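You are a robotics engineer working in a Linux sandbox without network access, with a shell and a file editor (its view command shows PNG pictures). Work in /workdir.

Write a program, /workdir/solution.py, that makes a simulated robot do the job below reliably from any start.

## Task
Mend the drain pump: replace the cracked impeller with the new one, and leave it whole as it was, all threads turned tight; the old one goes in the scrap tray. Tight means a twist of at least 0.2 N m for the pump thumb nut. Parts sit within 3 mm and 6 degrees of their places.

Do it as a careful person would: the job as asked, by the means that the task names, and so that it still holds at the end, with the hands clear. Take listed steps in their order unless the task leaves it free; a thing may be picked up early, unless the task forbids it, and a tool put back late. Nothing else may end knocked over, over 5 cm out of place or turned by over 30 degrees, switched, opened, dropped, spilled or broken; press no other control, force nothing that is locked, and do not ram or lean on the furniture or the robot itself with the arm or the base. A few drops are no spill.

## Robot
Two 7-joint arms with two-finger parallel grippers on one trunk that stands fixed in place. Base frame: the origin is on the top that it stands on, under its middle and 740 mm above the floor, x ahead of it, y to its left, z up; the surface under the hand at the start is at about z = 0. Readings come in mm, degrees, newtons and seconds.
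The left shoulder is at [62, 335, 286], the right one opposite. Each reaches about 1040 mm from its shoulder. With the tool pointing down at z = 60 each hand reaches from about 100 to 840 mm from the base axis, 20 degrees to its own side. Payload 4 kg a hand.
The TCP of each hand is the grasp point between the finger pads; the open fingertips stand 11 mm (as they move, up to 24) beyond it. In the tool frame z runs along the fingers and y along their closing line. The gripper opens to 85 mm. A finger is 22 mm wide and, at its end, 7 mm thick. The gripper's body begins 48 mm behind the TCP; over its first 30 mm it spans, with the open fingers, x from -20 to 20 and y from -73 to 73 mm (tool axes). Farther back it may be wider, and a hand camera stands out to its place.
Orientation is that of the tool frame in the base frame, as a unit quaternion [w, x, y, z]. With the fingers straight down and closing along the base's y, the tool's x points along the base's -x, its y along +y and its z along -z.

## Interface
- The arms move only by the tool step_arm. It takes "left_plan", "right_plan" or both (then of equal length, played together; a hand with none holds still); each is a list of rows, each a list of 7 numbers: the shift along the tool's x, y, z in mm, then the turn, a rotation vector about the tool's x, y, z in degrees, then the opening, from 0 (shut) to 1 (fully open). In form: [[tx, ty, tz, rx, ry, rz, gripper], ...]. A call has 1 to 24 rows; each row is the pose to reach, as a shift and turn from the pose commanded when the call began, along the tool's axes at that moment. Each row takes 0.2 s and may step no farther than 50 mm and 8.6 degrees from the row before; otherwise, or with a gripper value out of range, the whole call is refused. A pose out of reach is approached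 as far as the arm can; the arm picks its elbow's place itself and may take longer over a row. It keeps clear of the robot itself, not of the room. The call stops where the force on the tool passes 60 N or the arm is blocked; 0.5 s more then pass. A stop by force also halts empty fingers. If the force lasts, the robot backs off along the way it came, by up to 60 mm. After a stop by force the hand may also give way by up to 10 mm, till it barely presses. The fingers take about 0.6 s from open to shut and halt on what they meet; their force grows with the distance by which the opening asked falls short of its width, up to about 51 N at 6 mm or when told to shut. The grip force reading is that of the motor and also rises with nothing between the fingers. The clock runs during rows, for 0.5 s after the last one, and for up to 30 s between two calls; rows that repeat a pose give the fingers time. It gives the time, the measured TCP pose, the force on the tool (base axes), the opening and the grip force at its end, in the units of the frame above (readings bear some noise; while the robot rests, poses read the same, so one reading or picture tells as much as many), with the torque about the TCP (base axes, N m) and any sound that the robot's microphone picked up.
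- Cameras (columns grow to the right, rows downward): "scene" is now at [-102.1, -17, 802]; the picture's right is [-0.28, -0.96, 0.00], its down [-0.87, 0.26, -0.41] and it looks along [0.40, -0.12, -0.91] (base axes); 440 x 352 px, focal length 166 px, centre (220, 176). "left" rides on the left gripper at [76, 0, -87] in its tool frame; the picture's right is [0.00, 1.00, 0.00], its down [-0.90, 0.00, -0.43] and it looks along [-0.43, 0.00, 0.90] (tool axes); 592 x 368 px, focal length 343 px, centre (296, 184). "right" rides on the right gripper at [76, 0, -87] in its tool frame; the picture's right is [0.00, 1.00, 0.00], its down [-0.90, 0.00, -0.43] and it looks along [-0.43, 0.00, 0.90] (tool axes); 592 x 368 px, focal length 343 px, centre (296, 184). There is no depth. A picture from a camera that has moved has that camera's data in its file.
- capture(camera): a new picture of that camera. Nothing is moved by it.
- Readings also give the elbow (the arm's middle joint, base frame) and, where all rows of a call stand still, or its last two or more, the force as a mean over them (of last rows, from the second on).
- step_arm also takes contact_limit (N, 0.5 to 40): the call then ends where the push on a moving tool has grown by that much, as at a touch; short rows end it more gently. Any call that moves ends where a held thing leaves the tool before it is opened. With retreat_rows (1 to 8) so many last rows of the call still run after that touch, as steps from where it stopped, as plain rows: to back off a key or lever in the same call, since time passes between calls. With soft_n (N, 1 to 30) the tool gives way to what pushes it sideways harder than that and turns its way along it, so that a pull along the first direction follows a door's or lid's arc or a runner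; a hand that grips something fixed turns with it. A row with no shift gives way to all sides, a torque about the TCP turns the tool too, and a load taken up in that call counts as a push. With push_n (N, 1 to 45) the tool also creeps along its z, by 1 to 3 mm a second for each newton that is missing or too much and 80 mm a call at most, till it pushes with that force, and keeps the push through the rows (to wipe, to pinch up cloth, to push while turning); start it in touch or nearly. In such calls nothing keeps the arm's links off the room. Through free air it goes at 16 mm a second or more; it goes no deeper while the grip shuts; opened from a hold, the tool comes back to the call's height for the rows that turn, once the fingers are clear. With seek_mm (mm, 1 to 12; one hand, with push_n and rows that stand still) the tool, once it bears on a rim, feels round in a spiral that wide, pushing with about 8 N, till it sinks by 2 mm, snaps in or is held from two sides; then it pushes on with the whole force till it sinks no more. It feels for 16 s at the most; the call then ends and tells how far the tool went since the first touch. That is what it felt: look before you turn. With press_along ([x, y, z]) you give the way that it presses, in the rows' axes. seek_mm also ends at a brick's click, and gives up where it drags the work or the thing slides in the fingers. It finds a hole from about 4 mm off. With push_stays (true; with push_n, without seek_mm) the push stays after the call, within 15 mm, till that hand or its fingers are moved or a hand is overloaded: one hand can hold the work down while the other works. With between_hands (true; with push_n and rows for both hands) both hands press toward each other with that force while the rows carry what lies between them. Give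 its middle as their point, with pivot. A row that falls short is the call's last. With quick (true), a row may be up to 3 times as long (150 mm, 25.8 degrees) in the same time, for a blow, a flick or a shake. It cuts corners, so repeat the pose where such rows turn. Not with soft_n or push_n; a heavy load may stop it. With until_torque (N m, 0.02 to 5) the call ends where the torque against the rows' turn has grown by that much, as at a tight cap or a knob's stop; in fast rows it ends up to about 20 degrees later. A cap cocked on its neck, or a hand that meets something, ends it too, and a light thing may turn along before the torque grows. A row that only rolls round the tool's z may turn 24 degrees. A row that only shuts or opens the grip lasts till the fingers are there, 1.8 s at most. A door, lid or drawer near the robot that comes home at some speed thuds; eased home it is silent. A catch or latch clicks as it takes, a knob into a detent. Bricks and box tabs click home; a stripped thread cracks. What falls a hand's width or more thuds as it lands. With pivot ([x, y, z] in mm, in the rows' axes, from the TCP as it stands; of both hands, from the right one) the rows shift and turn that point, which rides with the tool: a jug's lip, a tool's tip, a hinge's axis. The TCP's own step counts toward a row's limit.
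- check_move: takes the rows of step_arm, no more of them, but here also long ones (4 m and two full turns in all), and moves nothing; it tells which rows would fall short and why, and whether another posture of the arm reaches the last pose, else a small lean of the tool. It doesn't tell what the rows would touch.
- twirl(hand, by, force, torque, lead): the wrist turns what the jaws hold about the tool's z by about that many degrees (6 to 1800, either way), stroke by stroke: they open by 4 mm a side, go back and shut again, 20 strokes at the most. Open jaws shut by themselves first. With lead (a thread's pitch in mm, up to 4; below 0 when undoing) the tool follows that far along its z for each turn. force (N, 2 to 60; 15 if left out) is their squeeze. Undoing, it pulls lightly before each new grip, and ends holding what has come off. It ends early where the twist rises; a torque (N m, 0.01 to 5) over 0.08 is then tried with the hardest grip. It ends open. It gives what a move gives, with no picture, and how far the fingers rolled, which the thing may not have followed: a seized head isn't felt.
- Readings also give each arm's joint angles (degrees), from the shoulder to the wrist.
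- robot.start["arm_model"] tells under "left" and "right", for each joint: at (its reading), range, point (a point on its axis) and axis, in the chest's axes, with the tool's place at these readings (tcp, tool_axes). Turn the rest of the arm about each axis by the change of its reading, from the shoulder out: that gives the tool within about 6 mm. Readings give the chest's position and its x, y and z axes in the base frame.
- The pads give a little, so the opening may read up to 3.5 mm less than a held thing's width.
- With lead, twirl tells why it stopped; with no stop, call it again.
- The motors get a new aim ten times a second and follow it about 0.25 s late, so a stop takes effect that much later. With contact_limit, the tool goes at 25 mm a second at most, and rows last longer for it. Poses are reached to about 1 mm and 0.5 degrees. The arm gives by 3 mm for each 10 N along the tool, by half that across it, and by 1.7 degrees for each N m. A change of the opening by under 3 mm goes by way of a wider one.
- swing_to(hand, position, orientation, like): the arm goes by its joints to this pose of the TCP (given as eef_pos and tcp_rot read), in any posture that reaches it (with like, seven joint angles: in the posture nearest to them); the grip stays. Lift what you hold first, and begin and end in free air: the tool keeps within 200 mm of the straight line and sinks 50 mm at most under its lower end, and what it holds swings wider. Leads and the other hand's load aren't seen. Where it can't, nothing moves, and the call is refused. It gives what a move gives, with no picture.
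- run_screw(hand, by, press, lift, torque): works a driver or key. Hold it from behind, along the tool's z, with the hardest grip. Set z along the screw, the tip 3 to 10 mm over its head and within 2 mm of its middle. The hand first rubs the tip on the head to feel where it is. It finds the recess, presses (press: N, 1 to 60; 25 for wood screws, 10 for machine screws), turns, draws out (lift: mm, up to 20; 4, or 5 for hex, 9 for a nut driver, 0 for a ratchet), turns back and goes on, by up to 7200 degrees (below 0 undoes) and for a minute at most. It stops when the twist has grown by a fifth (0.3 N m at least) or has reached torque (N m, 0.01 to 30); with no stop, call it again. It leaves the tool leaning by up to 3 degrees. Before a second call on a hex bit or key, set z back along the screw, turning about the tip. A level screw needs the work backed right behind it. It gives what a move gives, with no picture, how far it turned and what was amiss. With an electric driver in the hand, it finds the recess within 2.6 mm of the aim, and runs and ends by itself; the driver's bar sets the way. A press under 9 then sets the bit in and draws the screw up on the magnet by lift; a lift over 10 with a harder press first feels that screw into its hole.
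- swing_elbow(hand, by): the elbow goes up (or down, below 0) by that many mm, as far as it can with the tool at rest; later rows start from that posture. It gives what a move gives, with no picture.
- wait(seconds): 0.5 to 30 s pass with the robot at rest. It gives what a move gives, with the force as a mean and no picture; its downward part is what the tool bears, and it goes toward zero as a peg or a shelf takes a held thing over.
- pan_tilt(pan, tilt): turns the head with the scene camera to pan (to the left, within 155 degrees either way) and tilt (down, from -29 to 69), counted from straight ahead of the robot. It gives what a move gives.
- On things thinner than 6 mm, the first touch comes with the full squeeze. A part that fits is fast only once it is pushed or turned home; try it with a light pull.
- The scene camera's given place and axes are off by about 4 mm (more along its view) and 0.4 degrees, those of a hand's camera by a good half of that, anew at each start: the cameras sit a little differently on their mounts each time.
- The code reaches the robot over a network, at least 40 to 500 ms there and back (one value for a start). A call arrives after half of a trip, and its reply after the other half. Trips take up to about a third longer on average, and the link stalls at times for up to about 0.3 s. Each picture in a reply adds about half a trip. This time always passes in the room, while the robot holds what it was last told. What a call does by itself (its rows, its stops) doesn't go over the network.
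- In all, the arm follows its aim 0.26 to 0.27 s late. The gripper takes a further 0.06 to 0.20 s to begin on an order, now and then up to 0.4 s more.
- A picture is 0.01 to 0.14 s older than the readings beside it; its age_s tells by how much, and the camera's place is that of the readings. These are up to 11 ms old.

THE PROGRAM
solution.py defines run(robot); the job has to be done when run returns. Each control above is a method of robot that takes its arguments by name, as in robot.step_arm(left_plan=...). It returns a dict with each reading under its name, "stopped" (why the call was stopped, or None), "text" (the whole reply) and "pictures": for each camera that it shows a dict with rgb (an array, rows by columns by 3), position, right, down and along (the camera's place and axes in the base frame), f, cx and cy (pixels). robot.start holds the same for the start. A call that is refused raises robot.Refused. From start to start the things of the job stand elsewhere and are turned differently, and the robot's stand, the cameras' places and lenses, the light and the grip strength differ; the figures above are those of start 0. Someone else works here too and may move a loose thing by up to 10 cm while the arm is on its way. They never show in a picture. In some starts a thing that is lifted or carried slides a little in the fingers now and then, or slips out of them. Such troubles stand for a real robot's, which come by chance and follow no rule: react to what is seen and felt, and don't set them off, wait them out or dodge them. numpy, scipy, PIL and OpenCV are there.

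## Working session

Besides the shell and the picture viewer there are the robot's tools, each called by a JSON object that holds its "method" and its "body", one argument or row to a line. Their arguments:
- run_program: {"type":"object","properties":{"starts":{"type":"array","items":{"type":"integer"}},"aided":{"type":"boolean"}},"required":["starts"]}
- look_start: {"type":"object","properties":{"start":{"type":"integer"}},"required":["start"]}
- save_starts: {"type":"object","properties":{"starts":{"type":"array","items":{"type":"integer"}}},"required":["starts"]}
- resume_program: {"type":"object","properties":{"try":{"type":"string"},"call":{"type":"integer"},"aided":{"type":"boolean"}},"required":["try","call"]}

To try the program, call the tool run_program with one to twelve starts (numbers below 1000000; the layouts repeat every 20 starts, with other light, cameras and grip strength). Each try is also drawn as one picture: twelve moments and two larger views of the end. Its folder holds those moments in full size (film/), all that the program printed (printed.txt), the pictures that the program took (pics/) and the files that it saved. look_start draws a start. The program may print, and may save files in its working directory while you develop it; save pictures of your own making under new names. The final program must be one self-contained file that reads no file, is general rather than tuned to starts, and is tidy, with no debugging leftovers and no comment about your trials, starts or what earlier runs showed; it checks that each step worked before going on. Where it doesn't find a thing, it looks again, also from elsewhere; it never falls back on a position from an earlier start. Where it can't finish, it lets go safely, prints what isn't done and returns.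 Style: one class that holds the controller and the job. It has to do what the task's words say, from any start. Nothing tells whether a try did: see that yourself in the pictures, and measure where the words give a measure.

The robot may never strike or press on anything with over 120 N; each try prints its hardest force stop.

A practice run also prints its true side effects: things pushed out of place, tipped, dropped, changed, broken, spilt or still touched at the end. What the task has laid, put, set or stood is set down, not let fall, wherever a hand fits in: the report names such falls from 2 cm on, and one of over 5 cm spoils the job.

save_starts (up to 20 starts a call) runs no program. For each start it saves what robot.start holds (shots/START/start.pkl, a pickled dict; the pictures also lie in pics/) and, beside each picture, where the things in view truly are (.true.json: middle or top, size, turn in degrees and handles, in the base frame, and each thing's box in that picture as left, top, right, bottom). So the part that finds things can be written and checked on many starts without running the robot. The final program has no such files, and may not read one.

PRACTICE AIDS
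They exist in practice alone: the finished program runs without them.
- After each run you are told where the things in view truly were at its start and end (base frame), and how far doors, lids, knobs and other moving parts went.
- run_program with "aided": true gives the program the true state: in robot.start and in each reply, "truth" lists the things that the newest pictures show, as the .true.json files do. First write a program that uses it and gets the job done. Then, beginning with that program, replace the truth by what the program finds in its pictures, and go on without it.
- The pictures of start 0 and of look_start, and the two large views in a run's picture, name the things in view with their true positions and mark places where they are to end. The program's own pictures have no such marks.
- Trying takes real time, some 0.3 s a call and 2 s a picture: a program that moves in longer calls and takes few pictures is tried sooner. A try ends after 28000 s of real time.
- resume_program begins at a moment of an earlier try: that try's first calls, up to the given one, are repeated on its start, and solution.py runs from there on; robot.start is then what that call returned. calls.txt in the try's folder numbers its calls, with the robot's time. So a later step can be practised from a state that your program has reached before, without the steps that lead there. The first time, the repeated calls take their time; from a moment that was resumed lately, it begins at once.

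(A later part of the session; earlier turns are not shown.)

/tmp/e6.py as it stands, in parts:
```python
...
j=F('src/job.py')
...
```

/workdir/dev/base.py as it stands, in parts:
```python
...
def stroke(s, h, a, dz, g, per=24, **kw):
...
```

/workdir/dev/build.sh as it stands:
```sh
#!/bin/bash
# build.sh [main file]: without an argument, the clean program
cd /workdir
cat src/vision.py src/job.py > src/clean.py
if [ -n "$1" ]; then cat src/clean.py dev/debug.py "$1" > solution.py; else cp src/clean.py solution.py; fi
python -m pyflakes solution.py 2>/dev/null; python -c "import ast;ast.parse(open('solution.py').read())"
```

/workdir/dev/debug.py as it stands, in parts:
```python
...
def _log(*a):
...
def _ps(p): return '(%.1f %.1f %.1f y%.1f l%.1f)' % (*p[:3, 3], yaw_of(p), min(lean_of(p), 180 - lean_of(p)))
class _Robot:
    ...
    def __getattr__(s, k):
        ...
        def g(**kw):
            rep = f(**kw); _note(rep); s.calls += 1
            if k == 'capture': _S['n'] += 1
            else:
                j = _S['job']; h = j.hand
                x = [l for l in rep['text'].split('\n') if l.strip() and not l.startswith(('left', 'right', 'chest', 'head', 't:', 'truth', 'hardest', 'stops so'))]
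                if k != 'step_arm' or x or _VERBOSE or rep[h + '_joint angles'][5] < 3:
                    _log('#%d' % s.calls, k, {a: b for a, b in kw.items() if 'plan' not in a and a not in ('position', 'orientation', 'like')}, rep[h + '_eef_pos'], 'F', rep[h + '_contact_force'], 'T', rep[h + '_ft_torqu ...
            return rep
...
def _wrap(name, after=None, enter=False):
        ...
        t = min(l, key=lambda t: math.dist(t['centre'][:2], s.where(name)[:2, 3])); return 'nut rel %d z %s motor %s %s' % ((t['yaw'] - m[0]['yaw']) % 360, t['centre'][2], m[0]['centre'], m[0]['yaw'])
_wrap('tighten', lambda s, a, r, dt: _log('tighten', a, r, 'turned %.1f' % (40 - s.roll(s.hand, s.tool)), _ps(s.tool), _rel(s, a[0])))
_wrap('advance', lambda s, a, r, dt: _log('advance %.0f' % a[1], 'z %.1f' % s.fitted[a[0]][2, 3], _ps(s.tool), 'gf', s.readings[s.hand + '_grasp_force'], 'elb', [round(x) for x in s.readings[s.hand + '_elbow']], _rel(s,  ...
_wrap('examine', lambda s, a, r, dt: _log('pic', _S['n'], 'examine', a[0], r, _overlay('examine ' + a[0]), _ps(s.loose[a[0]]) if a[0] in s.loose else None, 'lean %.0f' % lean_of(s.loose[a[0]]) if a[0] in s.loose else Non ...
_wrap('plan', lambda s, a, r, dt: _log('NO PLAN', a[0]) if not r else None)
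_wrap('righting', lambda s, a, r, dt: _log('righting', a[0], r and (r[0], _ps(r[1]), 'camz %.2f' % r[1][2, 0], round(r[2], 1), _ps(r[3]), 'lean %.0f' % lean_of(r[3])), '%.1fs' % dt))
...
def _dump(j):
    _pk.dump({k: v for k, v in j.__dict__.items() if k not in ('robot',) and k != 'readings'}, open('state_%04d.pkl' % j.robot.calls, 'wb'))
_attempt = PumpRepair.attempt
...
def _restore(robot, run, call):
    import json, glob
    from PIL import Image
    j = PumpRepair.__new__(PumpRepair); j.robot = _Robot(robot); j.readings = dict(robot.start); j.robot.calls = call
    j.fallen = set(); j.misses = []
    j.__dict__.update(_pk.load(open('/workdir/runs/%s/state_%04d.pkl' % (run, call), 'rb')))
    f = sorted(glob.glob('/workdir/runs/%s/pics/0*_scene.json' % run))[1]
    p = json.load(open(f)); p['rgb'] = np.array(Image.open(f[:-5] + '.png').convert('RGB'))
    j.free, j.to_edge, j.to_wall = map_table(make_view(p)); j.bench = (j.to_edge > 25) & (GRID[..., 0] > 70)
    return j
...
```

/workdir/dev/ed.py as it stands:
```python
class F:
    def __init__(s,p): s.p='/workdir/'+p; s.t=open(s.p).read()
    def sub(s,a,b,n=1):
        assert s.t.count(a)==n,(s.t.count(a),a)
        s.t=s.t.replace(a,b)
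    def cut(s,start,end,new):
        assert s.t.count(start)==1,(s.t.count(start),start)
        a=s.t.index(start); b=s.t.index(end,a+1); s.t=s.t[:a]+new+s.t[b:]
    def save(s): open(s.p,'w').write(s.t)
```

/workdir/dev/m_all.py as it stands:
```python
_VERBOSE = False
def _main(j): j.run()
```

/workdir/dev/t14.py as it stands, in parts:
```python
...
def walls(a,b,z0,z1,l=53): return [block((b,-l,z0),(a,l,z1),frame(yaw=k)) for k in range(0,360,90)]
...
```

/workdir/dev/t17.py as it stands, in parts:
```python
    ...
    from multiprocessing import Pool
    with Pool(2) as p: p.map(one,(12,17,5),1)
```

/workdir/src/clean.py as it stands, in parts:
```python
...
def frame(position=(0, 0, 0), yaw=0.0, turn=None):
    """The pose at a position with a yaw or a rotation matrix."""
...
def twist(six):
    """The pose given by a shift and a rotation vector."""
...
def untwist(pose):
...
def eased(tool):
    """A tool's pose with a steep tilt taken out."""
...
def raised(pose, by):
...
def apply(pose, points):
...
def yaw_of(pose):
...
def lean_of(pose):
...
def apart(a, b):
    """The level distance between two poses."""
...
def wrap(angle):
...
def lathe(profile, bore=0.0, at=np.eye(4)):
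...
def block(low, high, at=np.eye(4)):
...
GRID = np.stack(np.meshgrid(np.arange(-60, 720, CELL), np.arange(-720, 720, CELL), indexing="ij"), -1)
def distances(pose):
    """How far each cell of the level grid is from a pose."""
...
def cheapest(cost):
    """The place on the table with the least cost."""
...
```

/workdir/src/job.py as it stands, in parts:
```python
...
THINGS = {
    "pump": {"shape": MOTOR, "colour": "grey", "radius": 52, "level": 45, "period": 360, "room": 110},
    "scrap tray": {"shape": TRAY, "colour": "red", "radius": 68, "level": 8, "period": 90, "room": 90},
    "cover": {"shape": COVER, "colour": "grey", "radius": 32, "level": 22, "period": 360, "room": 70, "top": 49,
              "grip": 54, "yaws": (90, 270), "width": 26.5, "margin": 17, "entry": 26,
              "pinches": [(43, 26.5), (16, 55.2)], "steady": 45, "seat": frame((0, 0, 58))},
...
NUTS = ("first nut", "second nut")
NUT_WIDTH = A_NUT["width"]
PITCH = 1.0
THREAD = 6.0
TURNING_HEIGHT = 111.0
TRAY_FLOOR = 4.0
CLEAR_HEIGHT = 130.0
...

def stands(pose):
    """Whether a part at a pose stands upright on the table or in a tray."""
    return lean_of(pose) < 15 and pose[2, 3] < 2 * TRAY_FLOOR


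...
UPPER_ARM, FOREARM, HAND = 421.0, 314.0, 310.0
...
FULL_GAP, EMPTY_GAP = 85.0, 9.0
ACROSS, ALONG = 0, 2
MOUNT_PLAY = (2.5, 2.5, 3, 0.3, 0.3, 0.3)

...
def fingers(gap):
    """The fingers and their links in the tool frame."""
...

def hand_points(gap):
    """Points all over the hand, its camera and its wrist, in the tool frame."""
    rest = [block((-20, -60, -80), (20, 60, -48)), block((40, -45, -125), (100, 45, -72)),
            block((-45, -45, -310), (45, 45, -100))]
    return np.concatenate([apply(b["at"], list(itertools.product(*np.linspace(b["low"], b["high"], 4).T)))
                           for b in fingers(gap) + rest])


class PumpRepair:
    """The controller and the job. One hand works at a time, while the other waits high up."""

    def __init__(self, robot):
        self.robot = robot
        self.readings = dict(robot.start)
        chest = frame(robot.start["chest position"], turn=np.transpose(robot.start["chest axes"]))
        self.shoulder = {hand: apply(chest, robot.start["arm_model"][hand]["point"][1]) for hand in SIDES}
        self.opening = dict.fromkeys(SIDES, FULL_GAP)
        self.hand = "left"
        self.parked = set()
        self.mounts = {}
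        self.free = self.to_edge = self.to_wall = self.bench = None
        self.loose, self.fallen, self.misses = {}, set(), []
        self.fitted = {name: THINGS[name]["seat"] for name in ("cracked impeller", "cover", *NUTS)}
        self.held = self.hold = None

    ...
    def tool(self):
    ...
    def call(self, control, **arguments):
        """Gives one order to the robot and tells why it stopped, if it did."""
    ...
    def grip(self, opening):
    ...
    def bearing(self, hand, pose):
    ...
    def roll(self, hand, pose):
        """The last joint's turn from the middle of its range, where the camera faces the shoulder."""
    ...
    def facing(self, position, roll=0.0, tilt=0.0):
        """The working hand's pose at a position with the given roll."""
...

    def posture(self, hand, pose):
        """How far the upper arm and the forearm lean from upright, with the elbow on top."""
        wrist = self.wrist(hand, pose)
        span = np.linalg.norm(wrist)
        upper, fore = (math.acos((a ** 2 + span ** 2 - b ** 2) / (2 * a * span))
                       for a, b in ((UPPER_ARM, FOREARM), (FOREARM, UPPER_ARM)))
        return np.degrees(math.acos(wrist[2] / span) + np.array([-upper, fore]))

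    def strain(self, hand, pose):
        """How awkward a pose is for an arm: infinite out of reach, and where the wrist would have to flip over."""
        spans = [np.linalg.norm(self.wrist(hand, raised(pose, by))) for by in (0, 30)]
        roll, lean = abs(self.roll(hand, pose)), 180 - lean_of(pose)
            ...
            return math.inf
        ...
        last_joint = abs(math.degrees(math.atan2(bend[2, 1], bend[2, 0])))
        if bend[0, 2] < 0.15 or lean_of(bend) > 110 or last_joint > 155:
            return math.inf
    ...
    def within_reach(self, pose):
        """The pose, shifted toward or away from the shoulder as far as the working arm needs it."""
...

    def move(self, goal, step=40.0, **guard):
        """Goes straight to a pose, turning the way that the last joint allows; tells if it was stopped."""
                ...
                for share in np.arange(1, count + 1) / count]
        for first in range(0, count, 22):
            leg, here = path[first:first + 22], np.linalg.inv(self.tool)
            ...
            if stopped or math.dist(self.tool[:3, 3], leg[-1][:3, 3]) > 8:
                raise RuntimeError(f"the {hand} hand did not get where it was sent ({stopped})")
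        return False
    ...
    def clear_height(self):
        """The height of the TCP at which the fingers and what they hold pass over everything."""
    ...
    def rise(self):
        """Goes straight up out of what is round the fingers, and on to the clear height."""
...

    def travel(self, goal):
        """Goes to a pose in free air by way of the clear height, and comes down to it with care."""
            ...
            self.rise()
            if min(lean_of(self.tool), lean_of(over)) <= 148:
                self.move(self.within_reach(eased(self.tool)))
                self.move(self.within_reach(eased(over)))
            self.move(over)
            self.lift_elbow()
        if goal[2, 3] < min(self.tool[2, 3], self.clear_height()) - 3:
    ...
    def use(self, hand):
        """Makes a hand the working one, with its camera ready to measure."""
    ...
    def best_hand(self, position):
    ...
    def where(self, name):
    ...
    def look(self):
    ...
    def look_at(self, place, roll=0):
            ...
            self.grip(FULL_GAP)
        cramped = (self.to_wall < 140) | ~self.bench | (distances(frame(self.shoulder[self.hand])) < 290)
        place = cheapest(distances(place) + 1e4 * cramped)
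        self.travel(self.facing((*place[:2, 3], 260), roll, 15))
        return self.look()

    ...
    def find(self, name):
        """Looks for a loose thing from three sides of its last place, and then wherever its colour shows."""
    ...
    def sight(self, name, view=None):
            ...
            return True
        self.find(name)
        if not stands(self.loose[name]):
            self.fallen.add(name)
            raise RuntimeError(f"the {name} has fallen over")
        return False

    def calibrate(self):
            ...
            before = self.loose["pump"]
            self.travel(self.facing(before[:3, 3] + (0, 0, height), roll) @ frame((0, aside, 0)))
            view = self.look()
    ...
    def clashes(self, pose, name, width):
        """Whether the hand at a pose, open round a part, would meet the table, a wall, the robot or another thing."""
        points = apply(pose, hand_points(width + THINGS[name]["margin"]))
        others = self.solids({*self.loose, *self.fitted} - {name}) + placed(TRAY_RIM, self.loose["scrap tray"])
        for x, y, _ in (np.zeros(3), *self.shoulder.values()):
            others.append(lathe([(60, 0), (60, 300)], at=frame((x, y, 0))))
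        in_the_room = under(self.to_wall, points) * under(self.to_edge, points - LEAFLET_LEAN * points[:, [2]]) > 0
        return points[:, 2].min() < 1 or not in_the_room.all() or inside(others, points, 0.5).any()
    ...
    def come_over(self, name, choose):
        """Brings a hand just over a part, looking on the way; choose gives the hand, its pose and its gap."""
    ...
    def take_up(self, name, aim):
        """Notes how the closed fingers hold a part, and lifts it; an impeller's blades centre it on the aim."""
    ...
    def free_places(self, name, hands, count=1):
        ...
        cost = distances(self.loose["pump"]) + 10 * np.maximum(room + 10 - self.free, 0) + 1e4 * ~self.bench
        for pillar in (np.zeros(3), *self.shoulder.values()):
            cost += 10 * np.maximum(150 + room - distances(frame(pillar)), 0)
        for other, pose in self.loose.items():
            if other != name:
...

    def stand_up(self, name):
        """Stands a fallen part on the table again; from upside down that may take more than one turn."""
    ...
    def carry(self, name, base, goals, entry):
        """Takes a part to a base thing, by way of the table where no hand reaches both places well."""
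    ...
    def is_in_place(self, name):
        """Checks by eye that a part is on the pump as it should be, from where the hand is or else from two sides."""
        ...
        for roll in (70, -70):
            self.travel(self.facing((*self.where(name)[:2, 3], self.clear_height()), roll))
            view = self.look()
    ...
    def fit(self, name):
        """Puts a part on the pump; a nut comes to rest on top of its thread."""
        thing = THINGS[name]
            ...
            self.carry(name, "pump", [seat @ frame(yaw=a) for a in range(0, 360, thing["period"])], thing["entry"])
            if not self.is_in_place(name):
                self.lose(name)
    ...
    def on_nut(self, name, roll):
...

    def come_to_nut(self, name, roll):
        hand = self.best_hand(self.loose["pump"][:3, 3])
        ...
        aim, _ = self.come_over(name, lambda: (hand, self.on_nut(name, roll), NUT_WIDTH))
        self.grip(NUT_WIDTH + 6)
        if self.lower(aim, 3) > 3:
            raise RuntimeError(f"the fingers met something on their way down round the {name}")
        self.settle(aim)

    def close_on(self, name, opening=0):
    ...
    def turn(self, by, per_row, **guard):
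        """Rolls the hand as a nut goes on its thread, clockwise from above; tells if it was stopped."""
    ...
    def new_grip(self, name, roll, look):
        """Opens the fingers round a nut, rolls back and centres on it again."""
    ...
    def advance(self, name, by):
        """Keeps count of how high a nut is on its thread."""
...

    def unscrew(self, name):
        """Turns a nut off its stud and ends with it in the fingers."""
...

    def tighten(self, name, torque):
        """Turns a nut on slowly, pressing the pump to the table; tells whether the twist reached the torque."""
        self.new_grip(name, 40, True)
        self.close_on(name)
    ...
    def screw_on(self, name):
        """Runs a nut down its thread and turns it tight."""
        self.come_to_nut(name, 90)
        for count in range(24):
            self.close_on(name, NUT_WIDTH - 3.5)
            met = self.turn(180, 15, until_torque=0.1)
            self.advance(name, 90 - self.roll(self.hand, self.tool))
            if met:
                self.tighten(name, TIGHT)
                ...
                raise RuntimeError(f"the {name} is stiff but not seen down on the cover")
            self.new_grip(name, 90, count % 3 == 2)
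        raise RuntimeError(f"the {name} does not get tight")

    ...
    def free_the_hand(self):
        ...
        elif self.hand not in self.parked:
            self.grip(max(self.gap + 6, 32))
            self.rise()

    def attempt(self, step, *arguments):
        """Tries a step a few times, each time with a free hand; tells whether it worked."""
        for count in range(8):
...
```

```bash
cd /workdir && sed -n 296,312p src/job.py && cd dev && cat > e15.py <<'E'
from ed import F
f=F('src/job.py')
f.sub('''                           for b in fingers(gap) + rest])

''','''                           for b in fingers(gap) + rest])


BULK = hand_points(40)[128:]
PILLAR_RADIUS, PILLAR_HEIGHT = 62.0, 500.0

''') if False else None
f.cut('''def hand_points(gap):''','''class PumpRepair''','''def lattice(blocks):
    return np.concatenate([apply(b["at"], list(itertools.product(*np.linspace(b["low"], b["high"], 4).T)))
                           for b in blocks])


def hand_points(gap):
    """Points all over the hand, its camera and its wrist, in the tool frame."""
    return np.concatenate([lattice(fingers(gap)), BULK])


BULK = lattice([block((-20, -60, -80), (20, 60, -48)), block((40, -45, -125), (100, 45, -72)),
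                block((-45, -45, -HAND), (45, 45, -100))])


''')
f.sub('''ACROSS, ALONG = 0, 2
''','''PILLAR_RADIUS, PILLAR_HEIGHT = 62.0, 500.0
ACROSS, ALONG = 0, 2
''')
f.sub('''        self.opening = dict''','''        self.pillars = np.array([(0, 0), *(shoulder[:2] for shoulder in self.shoulder.values())])
        self.opening = dict''')
f.sub('''    def posture(self''','''    def brushes(self, pose):
        """Whether the hand at a pose comes too near one of the robot's pillars: its trunk and the arms' feet."""
        points = apply(pose, BULK)
        return (np.linalg.norm(points[points[:, 2] < PILLAR_HEIGHT, None, :2] - self.pillars, axis=2)
                < PILLAR_RADIUS).any()

    def viewing(self, position, roll, tilt=0.0):
        """A pose for a look, as near to the given roll as the pillars allow."""
        rolls = sorted(range(-120, 121, 10), key=lambda other: abs(other - roll))
        return min((self.facing(position, other, tilt) for other in rolls), key=self.brushes)

    def in_the_open(self, pose, room=230):
        """The pose, shifted to the nearest place with room between it and the pillars, and off the walls."""
        cramped = (self.to_wall < 140) | ~self.bench | (distances(frame(self.shoulder[self.hand])) < 290)
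        cramped |= np.linalg.norm(GRID[:, :, None] - self.pillars, axis=3).min(2) < room
        return frame((*(cheapest(distances(pose) + 1e4 * cramped) - pose)[:2, 3], 0)) @ pose

    def posture(self''')
f.sub('''        if bend[0, 2] < 0.15 or lean_of(bend) > 110 or last_joint > 155:''','''        if bend[0, 2] < 0.15 or lean_of(bend) > 110 or last_joint > 155 or self.brushes(pose):''')
f.sub('''infinite out of reach, and where the wrist would have to flip over."""''','''infinite out of reach, at a pillar, and where the wrist would flip."""''')
f.cut('''    def move(self, goal''','''        for first in range(0, count, 22):''','''    def path(self, goal, step):
        """The poses on the straight way to a goal, turning the way that the last joint allows."""
        hand, start = self.hand, self.tool
        swing = self.roll(hand, goal) - self.roll(hand, start)
        swing += wrap(self.bearing(hand, goal) - self.bearing(hand, start))
        tilt = untwist(np.linalg.inv(frame(yaw=swing) @ start) @ goal) * [0, 0, 0, 1, 1, 1]
        shift = goal[:3, 3] - start[:3, 3]
        count = math.ceil(max(np.linalg.norm(shift) / step, (abs(swing) + np.linalg.norm(tilt)) / 7.5, 1))
        return [frame(start[:3, 3] + share * shift, share * swing) @ frame(turn=start[:3, :3]) @ twist(share * tilt)
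                for share in np.arange(1, count + 1) / count]

    def move(self, goal, step=40.0, **guard):
        """Goes straight to a pose; tells if a guard stopped it."""
        path = self.path(goal, step)
''')
f.sub('for first in range(0, count, 22):','for first in range(0, len(path), 22):')
f.sub('''f"the {hand} hand did not get where it was sent ({stopped})"''','''f"the {self.hand} hand did not get where it was sent ({stopped or 'out of reach'})"''')
f.sub('''            if min(lean_of(self.tool), lean_of(over)) <= 148:
                self.move(self.within_reach(eased(self.tool)))
                self.move(self.within_reach(eased(over)))
            self.move(over)
''','''            if min(lean_of(self.tool), lean_of(over)) <= 148:
                self.cross(self.within_reach(eased(self.tool)))
                self.cross(self.within_reach(eased(over)))
            self.cross(over)
''')
f.sub('''    def travel(self, goal):''','''    def cross(self, goal):
        """Moves at the clear height; where the hand would sweep a pillar, it turns out in the open."""
        if any(map(self.brushes, self.path(goal, 20))):
            self.move(self.within_reach(self.in_the_open(self.tool)))
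            self.move(self.within_reach(self.in_the_open(goal)))
        self.move(goal)

    def travel(self, goal):''')
f.cut('''        cramped = (self.to_wall < 140) | ~self.bench | (distances(frame(self.shoulder[self.hand])) < 290)
        place = ''','''        return self.look()''','''        self.travel(self.viewing((*self.in_the_open(place, 130)[:2, 3], 260), roll, 15))
''')
f.sub('''            self.travel(self.facing(before[:3, 3] + (0, 0, height), roll) @ frame((0, aside, 0)))''',
'''            self.travel(self.viewing(apply(self.facing(before[:3, 3] + (0, 0, height), roll), (0, aside, 0)), roll))''')
f.sub('''            self.travel(self.facing((*self.where(name)[:2, 3], self.clear_height()), roll))''','''            self.travel(self.viewing((*self.where(name)[:2, 3], self.clear_height()), roll))''')
f.sub('''the table, a wall, the robot or another thing."""''','''the table, a wall or another thing."""''')
f.sub('''        for x, y, _ in (np.zeros(3), *self.shoulder.values()):
            others.append(lathe([(60, 0), (60, 300)], at=frame((x, y, 0))))
''','')
f.sub('''        for pillar in (np.zeros(3), *self.shoulder.values()):
            cost += 10 * np.maximum(150 + room - distances(frame(pillar)), 0)
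''','''        cost += 10 * np.maximum(150 + room - self.to_pillar, 0)
''')
f.sub('''        cramped = (self.to_wall < 140) | ~self.bench | (distances(frame(self.shoulder[self.hand])) < 290)
        cramped |= np.linalg.norm(GRID[:, :, None] - self.pillars, axis=3).min(2) < room
''','''        cramped = (self.to_wall < 140) | ~self.bench | (self.to_pillar < room)
        cramped |= distances(frame(self.shoulder[self.hand])) < 290
''')
f.sub('''        self.opening = dict''','''        self.to_pillar = np.linalg.norm(GRID[:, :, None] - self.pillars, axis=3).min(2)
        self.opening = dict''')
# a part that fell back into its seat
f.sub('''            self.find(name)
            if stands(self.loose[name]) and apart(self.loose[name], self.loose["scrap tray"]) > 90:
                return self.fallen.remove(name)
''','''            self.find(name)
            if self.back_in_its_seat(name):
                return self.fallen.remove(name)
            if stands(self.loose[name]) and apart(self.loose[name], self.loose["scrap tray"]) > 90:
                return self.fallen.remove(name)
''')
f.sub('''    def stand_up(self, name):''','''    def back_in_its_seat(self, name):
        """Whether a part has fallen straight down into its place on the pump; if so, it counts as fitted."""
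        pose, seat = np.linalg.inv(self.loose["pump"]) @ self.loose[name], landing(name)
        yaw = 0 if THINGS[name]["period"] == 360 else yaw_of(pose)
        if np.abs(untwist(np.linalg.inv(seat @ frame(yaw=yaw)) @ pose)).max() < 5:
            self.fitted[name] = seat @ frame(yaw=yaw)
            del self.loose[name]
        return name in self.fitted

    def stand_up(self, name):''')
f.sub('''def stands(pose):''','''def landing(name):
    """Where on the pump a part comes to rest when it is put on: for a nut, that is on top of its thread."""
    return raised(THINGS[name]["seat"], THREAD if name in NUTS else 0)


def stands(pose):''')
f.cut('''        """Puts a part on the pump; a nut''','''            if not self.is_in_place(name):''','''        """Puts a part on the pump and checks that it sits there."""
        thing = THINGS[name]
        if name not in self.fitted:
            goals = [landing(name) @ frame(yaw=yaw) for yaw in range(0, 360, thing["period"])]
            self.carry(name, "pump", goals, thing["entry"])
''')
f.cut('''    def come_to_nut(self''','''        self.grip(NUT_WIDTH + 6)''','''    def stroke(self, name):
        """The first and last roll of the longest stroke, up to a half turn, that the hand has room for on a nut."""
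        for half, middle in itertools.product((90, 75, 60, 45), (0, -15, 15, -30, 30, -45, 45, -60, 60)):
            rolls = range(middle - half, middle + half + 1, 15)
            if all(abs(roll) <= 120 and self.strain(self.hand, self.on_nut(name, roll)) < math.inf for roll in rolls):
                return rolls[0], rolls[-1]
        raise RuntimeError(f"the hand has no room to turn the {name}")

    def come_to_nut(self, name, end):
        """Lowers the open fingers round a nut, rolled to the given end of the stroke."""
        hand = self.best_hand(self.loose["pump"][:3, 3])
        self.use(hand)
        aim, _ = self.come_over(name, lambda: (hand, self.on_nut(name, end(self.stroke(name))), NUT_WIDTH))
''')
f.cut('''    def unscrew(self, name):''','''    def tighten(self''','''    def ease(self, name, roll):
        """Frees a stiff nut: presses the pump down to loosen it or, at the top of its thread, turns it in a little."""
        if self.fitted[name][2, 3] < landing(name)[2, 3] - 0.5:
            self.new_grip(name, roll, False)
            self.close_on(name)
            self.turn(-36, 4, push_n=10)
        else:
            self.new_grip(name, roll + 60, False)
            self.close_on(name, NUT_WIDTH - 3.5)
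            self.turn(60, 15, until_torque=0.1)

    def lifts_off(self, name):
        """Lifts a nut a little and weighs it; one that drags the pump up with it is put back."""
        self.close_on(name)
        before = self.tool
        self.move(raised(before, 3.5), 1)
        self.call(self.robot.wait, seconds=0.5)
        free = self.readings[self.hand + "_contact_force"][2] > -2.7
        self.move(raised(before, THREAD + 2) if free else before, 1.5)
        if free:
            self.fitted[name] = raised(self.fitted[name], self.tool[2, 3] - before[2, 3])
        return free

    def unscrew(self, name):
        """Turns a nut off its stud and ends with it in the fingers."""
        self.come_to_nut(name, min)
        (first, last), stiff = self.stroke(name), True
        for count in range(MOST_TURNING // (last - first)):
            if stiff:
                self.ease(name, first)
            self.new_grip(name, first, stiff or count % 3 == 0)
            self.close_on(name, NUT_WIDTH - 3.5)
            at_the_top = self.fitted[name][2, 3] >= landing(name)[2, 3]
            stiff = self.turn(first - last, 15, until_torque=0.1)
            self.advance(name, first - self.roll(self.hand, self.tool))
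            if at_the_top and not stiff and self.lifts_off(name):
                return self.take_up(name, self.tool)
        raise RuntimeError(f"the {name} does not come off its thread")

''')
f.sub('''        self.new_grip(name, 40, True)''','''        self.new_grip(name, sum(self.stroke(name)) / 2 + 35, True)''')
f.sub('''        self.come_to_nut(name, 90)
        for count in range(24):
            self.close_on(name, NUT_WIDTH - 3.5)
            met = self.turn(180, 15, until_torque=0.1)
            self.advance(name, 90 - self.roll(self.hand, self.tool))
''','''        self.come_to_nut(name, max)
        last, first = self.stroke(name)
        for count in range(MOST_TURNING // (first - last)):
            self.new_grip(name, first, count % 3 == 0 < count)
            self.close_on(name, NUT_WIDTH - 3.5)
            met = self.turn(first - last, 15, until_torque=0.1)
            self.advance(name, first - self.roll(self.hand, self.tool))
''')
f.sub('''            self.new_grip(name, 90, count % 3 == 2)
''','')
f.sub('''        self.grip(NUT_WIDTH + 6)
        if self.turn(self.roll(self.hand, self.tool) - roll, 24):
            raise RuntimeError("the hand was stopped as it rolled back")
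''','''        if self.opening[self.hand] < NUT_WIDTH:
            self.grip(NUT_WIDTH + 6)
        back = self.roll(self.hand, self.tool) - roll
        if abs(back) > 2 and self.turn(back, 24):
            raise RuntimeError("the hand was stopped as it rolled back")
''')
f.sub('''THREAD = 6.0
''','''THREAD = 6.0
MOST_TURNING = 4320
''')
f.sub('''            self.grip(max(self.gap + 6, 32))
            self.rise()
''','''            self.grip(max(self.gap + 6, 32))
            self.rise()
            if self.bench is not None:
                self.move(self.within_reach(self.in_the_open(self.tool)))
''')
f.save()
f=F('dev/debug.py')
f.sub("    j.fallen = set(); j.misses = []\n","    j.fallen = set(); j.misses = []\n    j.pillars = np.array([(0, 0), (62, 335), (62, -335)]); j.to_pillar = np.linalg.norm(GRID[:, :, None] - j.pillars, axis=3).min(2)\n")
f.sub("if k not in ('robot',) and k != 'readings'}","if k not in ('robot', 'readings', 'free', 'to_edge', 'to_wall', 'bench', 'to_pillar')}")
f.sub("'turned %.1f' % (40 - s.roll(s.hand, s.tool))","'turned %.1f' % (sum(s.stroke(a[0])) / 2 + 35 - s.roll(s.hand, s.tool))")
f.sub("_wrap('plan',","_wrap('lifts_off', lambda s, a, r, dt: _log('lifts off', r))\n_wrap('ease', lambda s, a, r, dt: _log('ease', a, s.stroke(a[0])))\n_wrap('in_the_open', lambda s, a, r, dt: _log('open', _ps(a[0]), _ps(r)) if len(a) == 1 else None)\n_wrap('plan',")
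f.sub("""x = [l for l in rep['text'].split('\\n') if l.strip() and not l.startswith(('left', 'right',""","""x = [l for l in rep['text'].split('\\n') if l.strip() and not l.startswith(('left_', 'right_',""")
f.save()
E
PYTHONPATH=. python e15.py && cd .. && dev/build.sh dev/m_all.py && cd dev && sed -i 's/(12,17,5),1/(12,17,5,4,3),1/' t17.py && OMP_NUM_THREADS=1 timeout 500 python t17.py
```

```text
    def twins(self, name):
        """The poses of the other known things of the same shape."""
        return [self.where(other) for other in {*self.loose, *self.fitted} - {name}
                if THINGS[other]["shape"] is THINGS[name]["shape"]]

    def plausible(self, name, pose):
        """Whether a thing could be at a pose: not in the table, not beyond its edge, not where its twin is."""
        thing = THINGS[name]
        middle, *others = (apply(p, (0, 0, thing["level"])) for p in (pose, *self.twins(name)))
        return (lowest(placed(thing["shape"], pose)) > -3 and under(self.to_edge, middle[None]).all()
                and all(math.dist(middle, other) > thing["radius"] for other in others))

    def candidates(self, name, mask):
        """The merits and places of a mask's patches of a thing's size on the bench, but for that of its twin."""
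        radius = THINGS[name]["radius"]
        for twin in self.twins(name):
            mask = mask * (distances(twin) > radius + CELL)
17 [262. 350.] r10 tr20 r10 l0 l10 l0 l10 r10 r0 l10 tr20 tl20 r0 r0 l10 r10 r0 r0 r0 r10 l10 r0 r0 tl20 r0
12 [196. 410.] r10 tl20 tr20 r0 tr20 tNONE(139,427 w394 p222) tl20 r10 tl10 r10 r10 tl20 tl10 tr20 tr20 r0 tNONE(118,392 w420 p199) tl20 r10 r0 r10 r0 tl20 tl10 r10
5 [137.  82.] r0 r0 r0 r10 r0 r0 r0 r0 r0 r0 r0 r0 r10 r10 r0
3 [295. 172.] l0 r0 r0 l0 r0 l0 l0 l0 l0 l0 r0 l0 r0 r0 l0 l0 l0 l0 l0 r0 l0 r0 l0 l0 l0
4 [161.  37.] l0 l0 l10 r10 l10 l0 l0 l0 l10 l10 l10 l10 l0 l0 l10 r10 l0 l0 l0
```

{"method": "run_program", "body": {
  "starts": [12,104],
  "aided": true
}}

```text
start 12: the program ran to its end; ended at 1286 s after 818 calls; force stops 0; side effects: none; picture: runs/031_start12/film.png
truly, at the start (base frame, mm): drain pump motor middle [211.0, 216.0, 42.0], turned -76.0 degrees; new impeller middle [196.0, 410.0, 9.0], turned -42.0 degrees; pump cover middle [196.0, 213.0, 82.0], turned -76.0 degrees; pump thumb nut middle [200.0, 263.0, 84.0], turned -76.0 degrees; pump thumb nut middle [223.0, 170.0, 84.0], turned -76.0 degrees; pmp scrap top [272.0, -23.0, 4.0], turned 134.0 degrees; scrap tray middle [272.0, -23.0, 7.0], turned 134.0 degrees; green glass cloth middle [303.0, 647.0, 22.0], its own corners [[358.0, 699.0, 7.0], [318.0, 600.0, 1.0], [367.0, 617.0, 32.0], [238.0, 773.0, 1.0]], 25% lying open; drain pump leaflet middle [623.0, 158.0, 133.0], turned -91.0 degrees; spares tray middle [321.0, 436.0, 7.0], turned -72.0 degrees
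truly, at the end (base frame, mm): drain pump motor middle [207.0, 213.0, 42.0], turned -81.0 degrees; pump cover middle [192.0, 210.0, 82.0], turned -81.0 degrees; pump thumb nut middle [200.0, 261.0, 84.0], turned 137.0 degrees; pump thumb nut middle [214.0, 166.0, 84.0], turned -76.0 degrees; cracked impeller middle [272.0, -22.0, 13.0], turned -75.0 degrees; pmp scrap top [272.0, -23.0, 4.0], turned 134.0 degrees
897 s #586 Trouble: the second nut has fallen over
924 s #598 Trouble: the right hand did not get where it was sent (out of reach)
964 s #621 Trouble: the right hand did not get where it was sent (out of reach)
965 s #622 Trouble: the right hand did not get where it was sent (out of reach)
1286 s #818 The pump is mended.
1286 s #818 END real 1242 s, cpu 49 s, pics 106 calls 818

start 104: the program ran to its end; ended at 971 s after 647 calls; force stops 0; side effects: none; picture: runs/031_start104/film.png
truly, at the start (base frame, mm): drain pump motor middle [154.0, -116.0, 42.0], turned -70.0 degrees; new impeller middle [161.0, 37.0, 9.0], turned 153.0 degrees; pump cover middle [139.0, -121.0, 82.0], turned -70.0 degrees; pump thumb nut middle [137.0, -71.0, 84.0], turned -70.0 degrees; pump thumb nut middle [170.0, -161.0, 84.0], turned -70.0 degrees; pmp scrap top [249.0, -317.0, 4.0], turned -83.0 degrees; drain pump leaflet middle [504.0, -18.0, 133.0], turned -85.0 degrees; red tea towel middle [280.0, -535.0, 21.0], its own corners [[154.0, -539.0, 1.0], [245.0, -585.0, 1.0], [419.0, -485.0, 1.0], [310.0, -582.0, 23.0]], 19% lying open; scrap tray middle [249.0, -317.0, 7.0], turned -83.0 degrees
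truly, at the end (base frame, mm): drain pump motor middle [152.0, -115.0, 42.0], turned -68.0 degrees; new impeller middle [152.0, -115.0, 69.0], turned 113.0 degrees; pump cover middle [138.0, -121.0, 82.0], turned -68.0 degrees; pump thumb nut middle [134.0, -71.0, 84.0], turned 3.0 degrees; pump thumb nut middle [170.0, -159.0, 84.0], turned 1.0 degrees; cracked impeller middle [251.0, -319.0, 13.0], turned -24.0 degrees; pmp scrap top [249.0, -317.0, 4.0], turned -83.0 degrees
971 s #647 The pump is mended.
971 s #647 END real 1007 s, cpu 36 s, pics 78 calls 647
```

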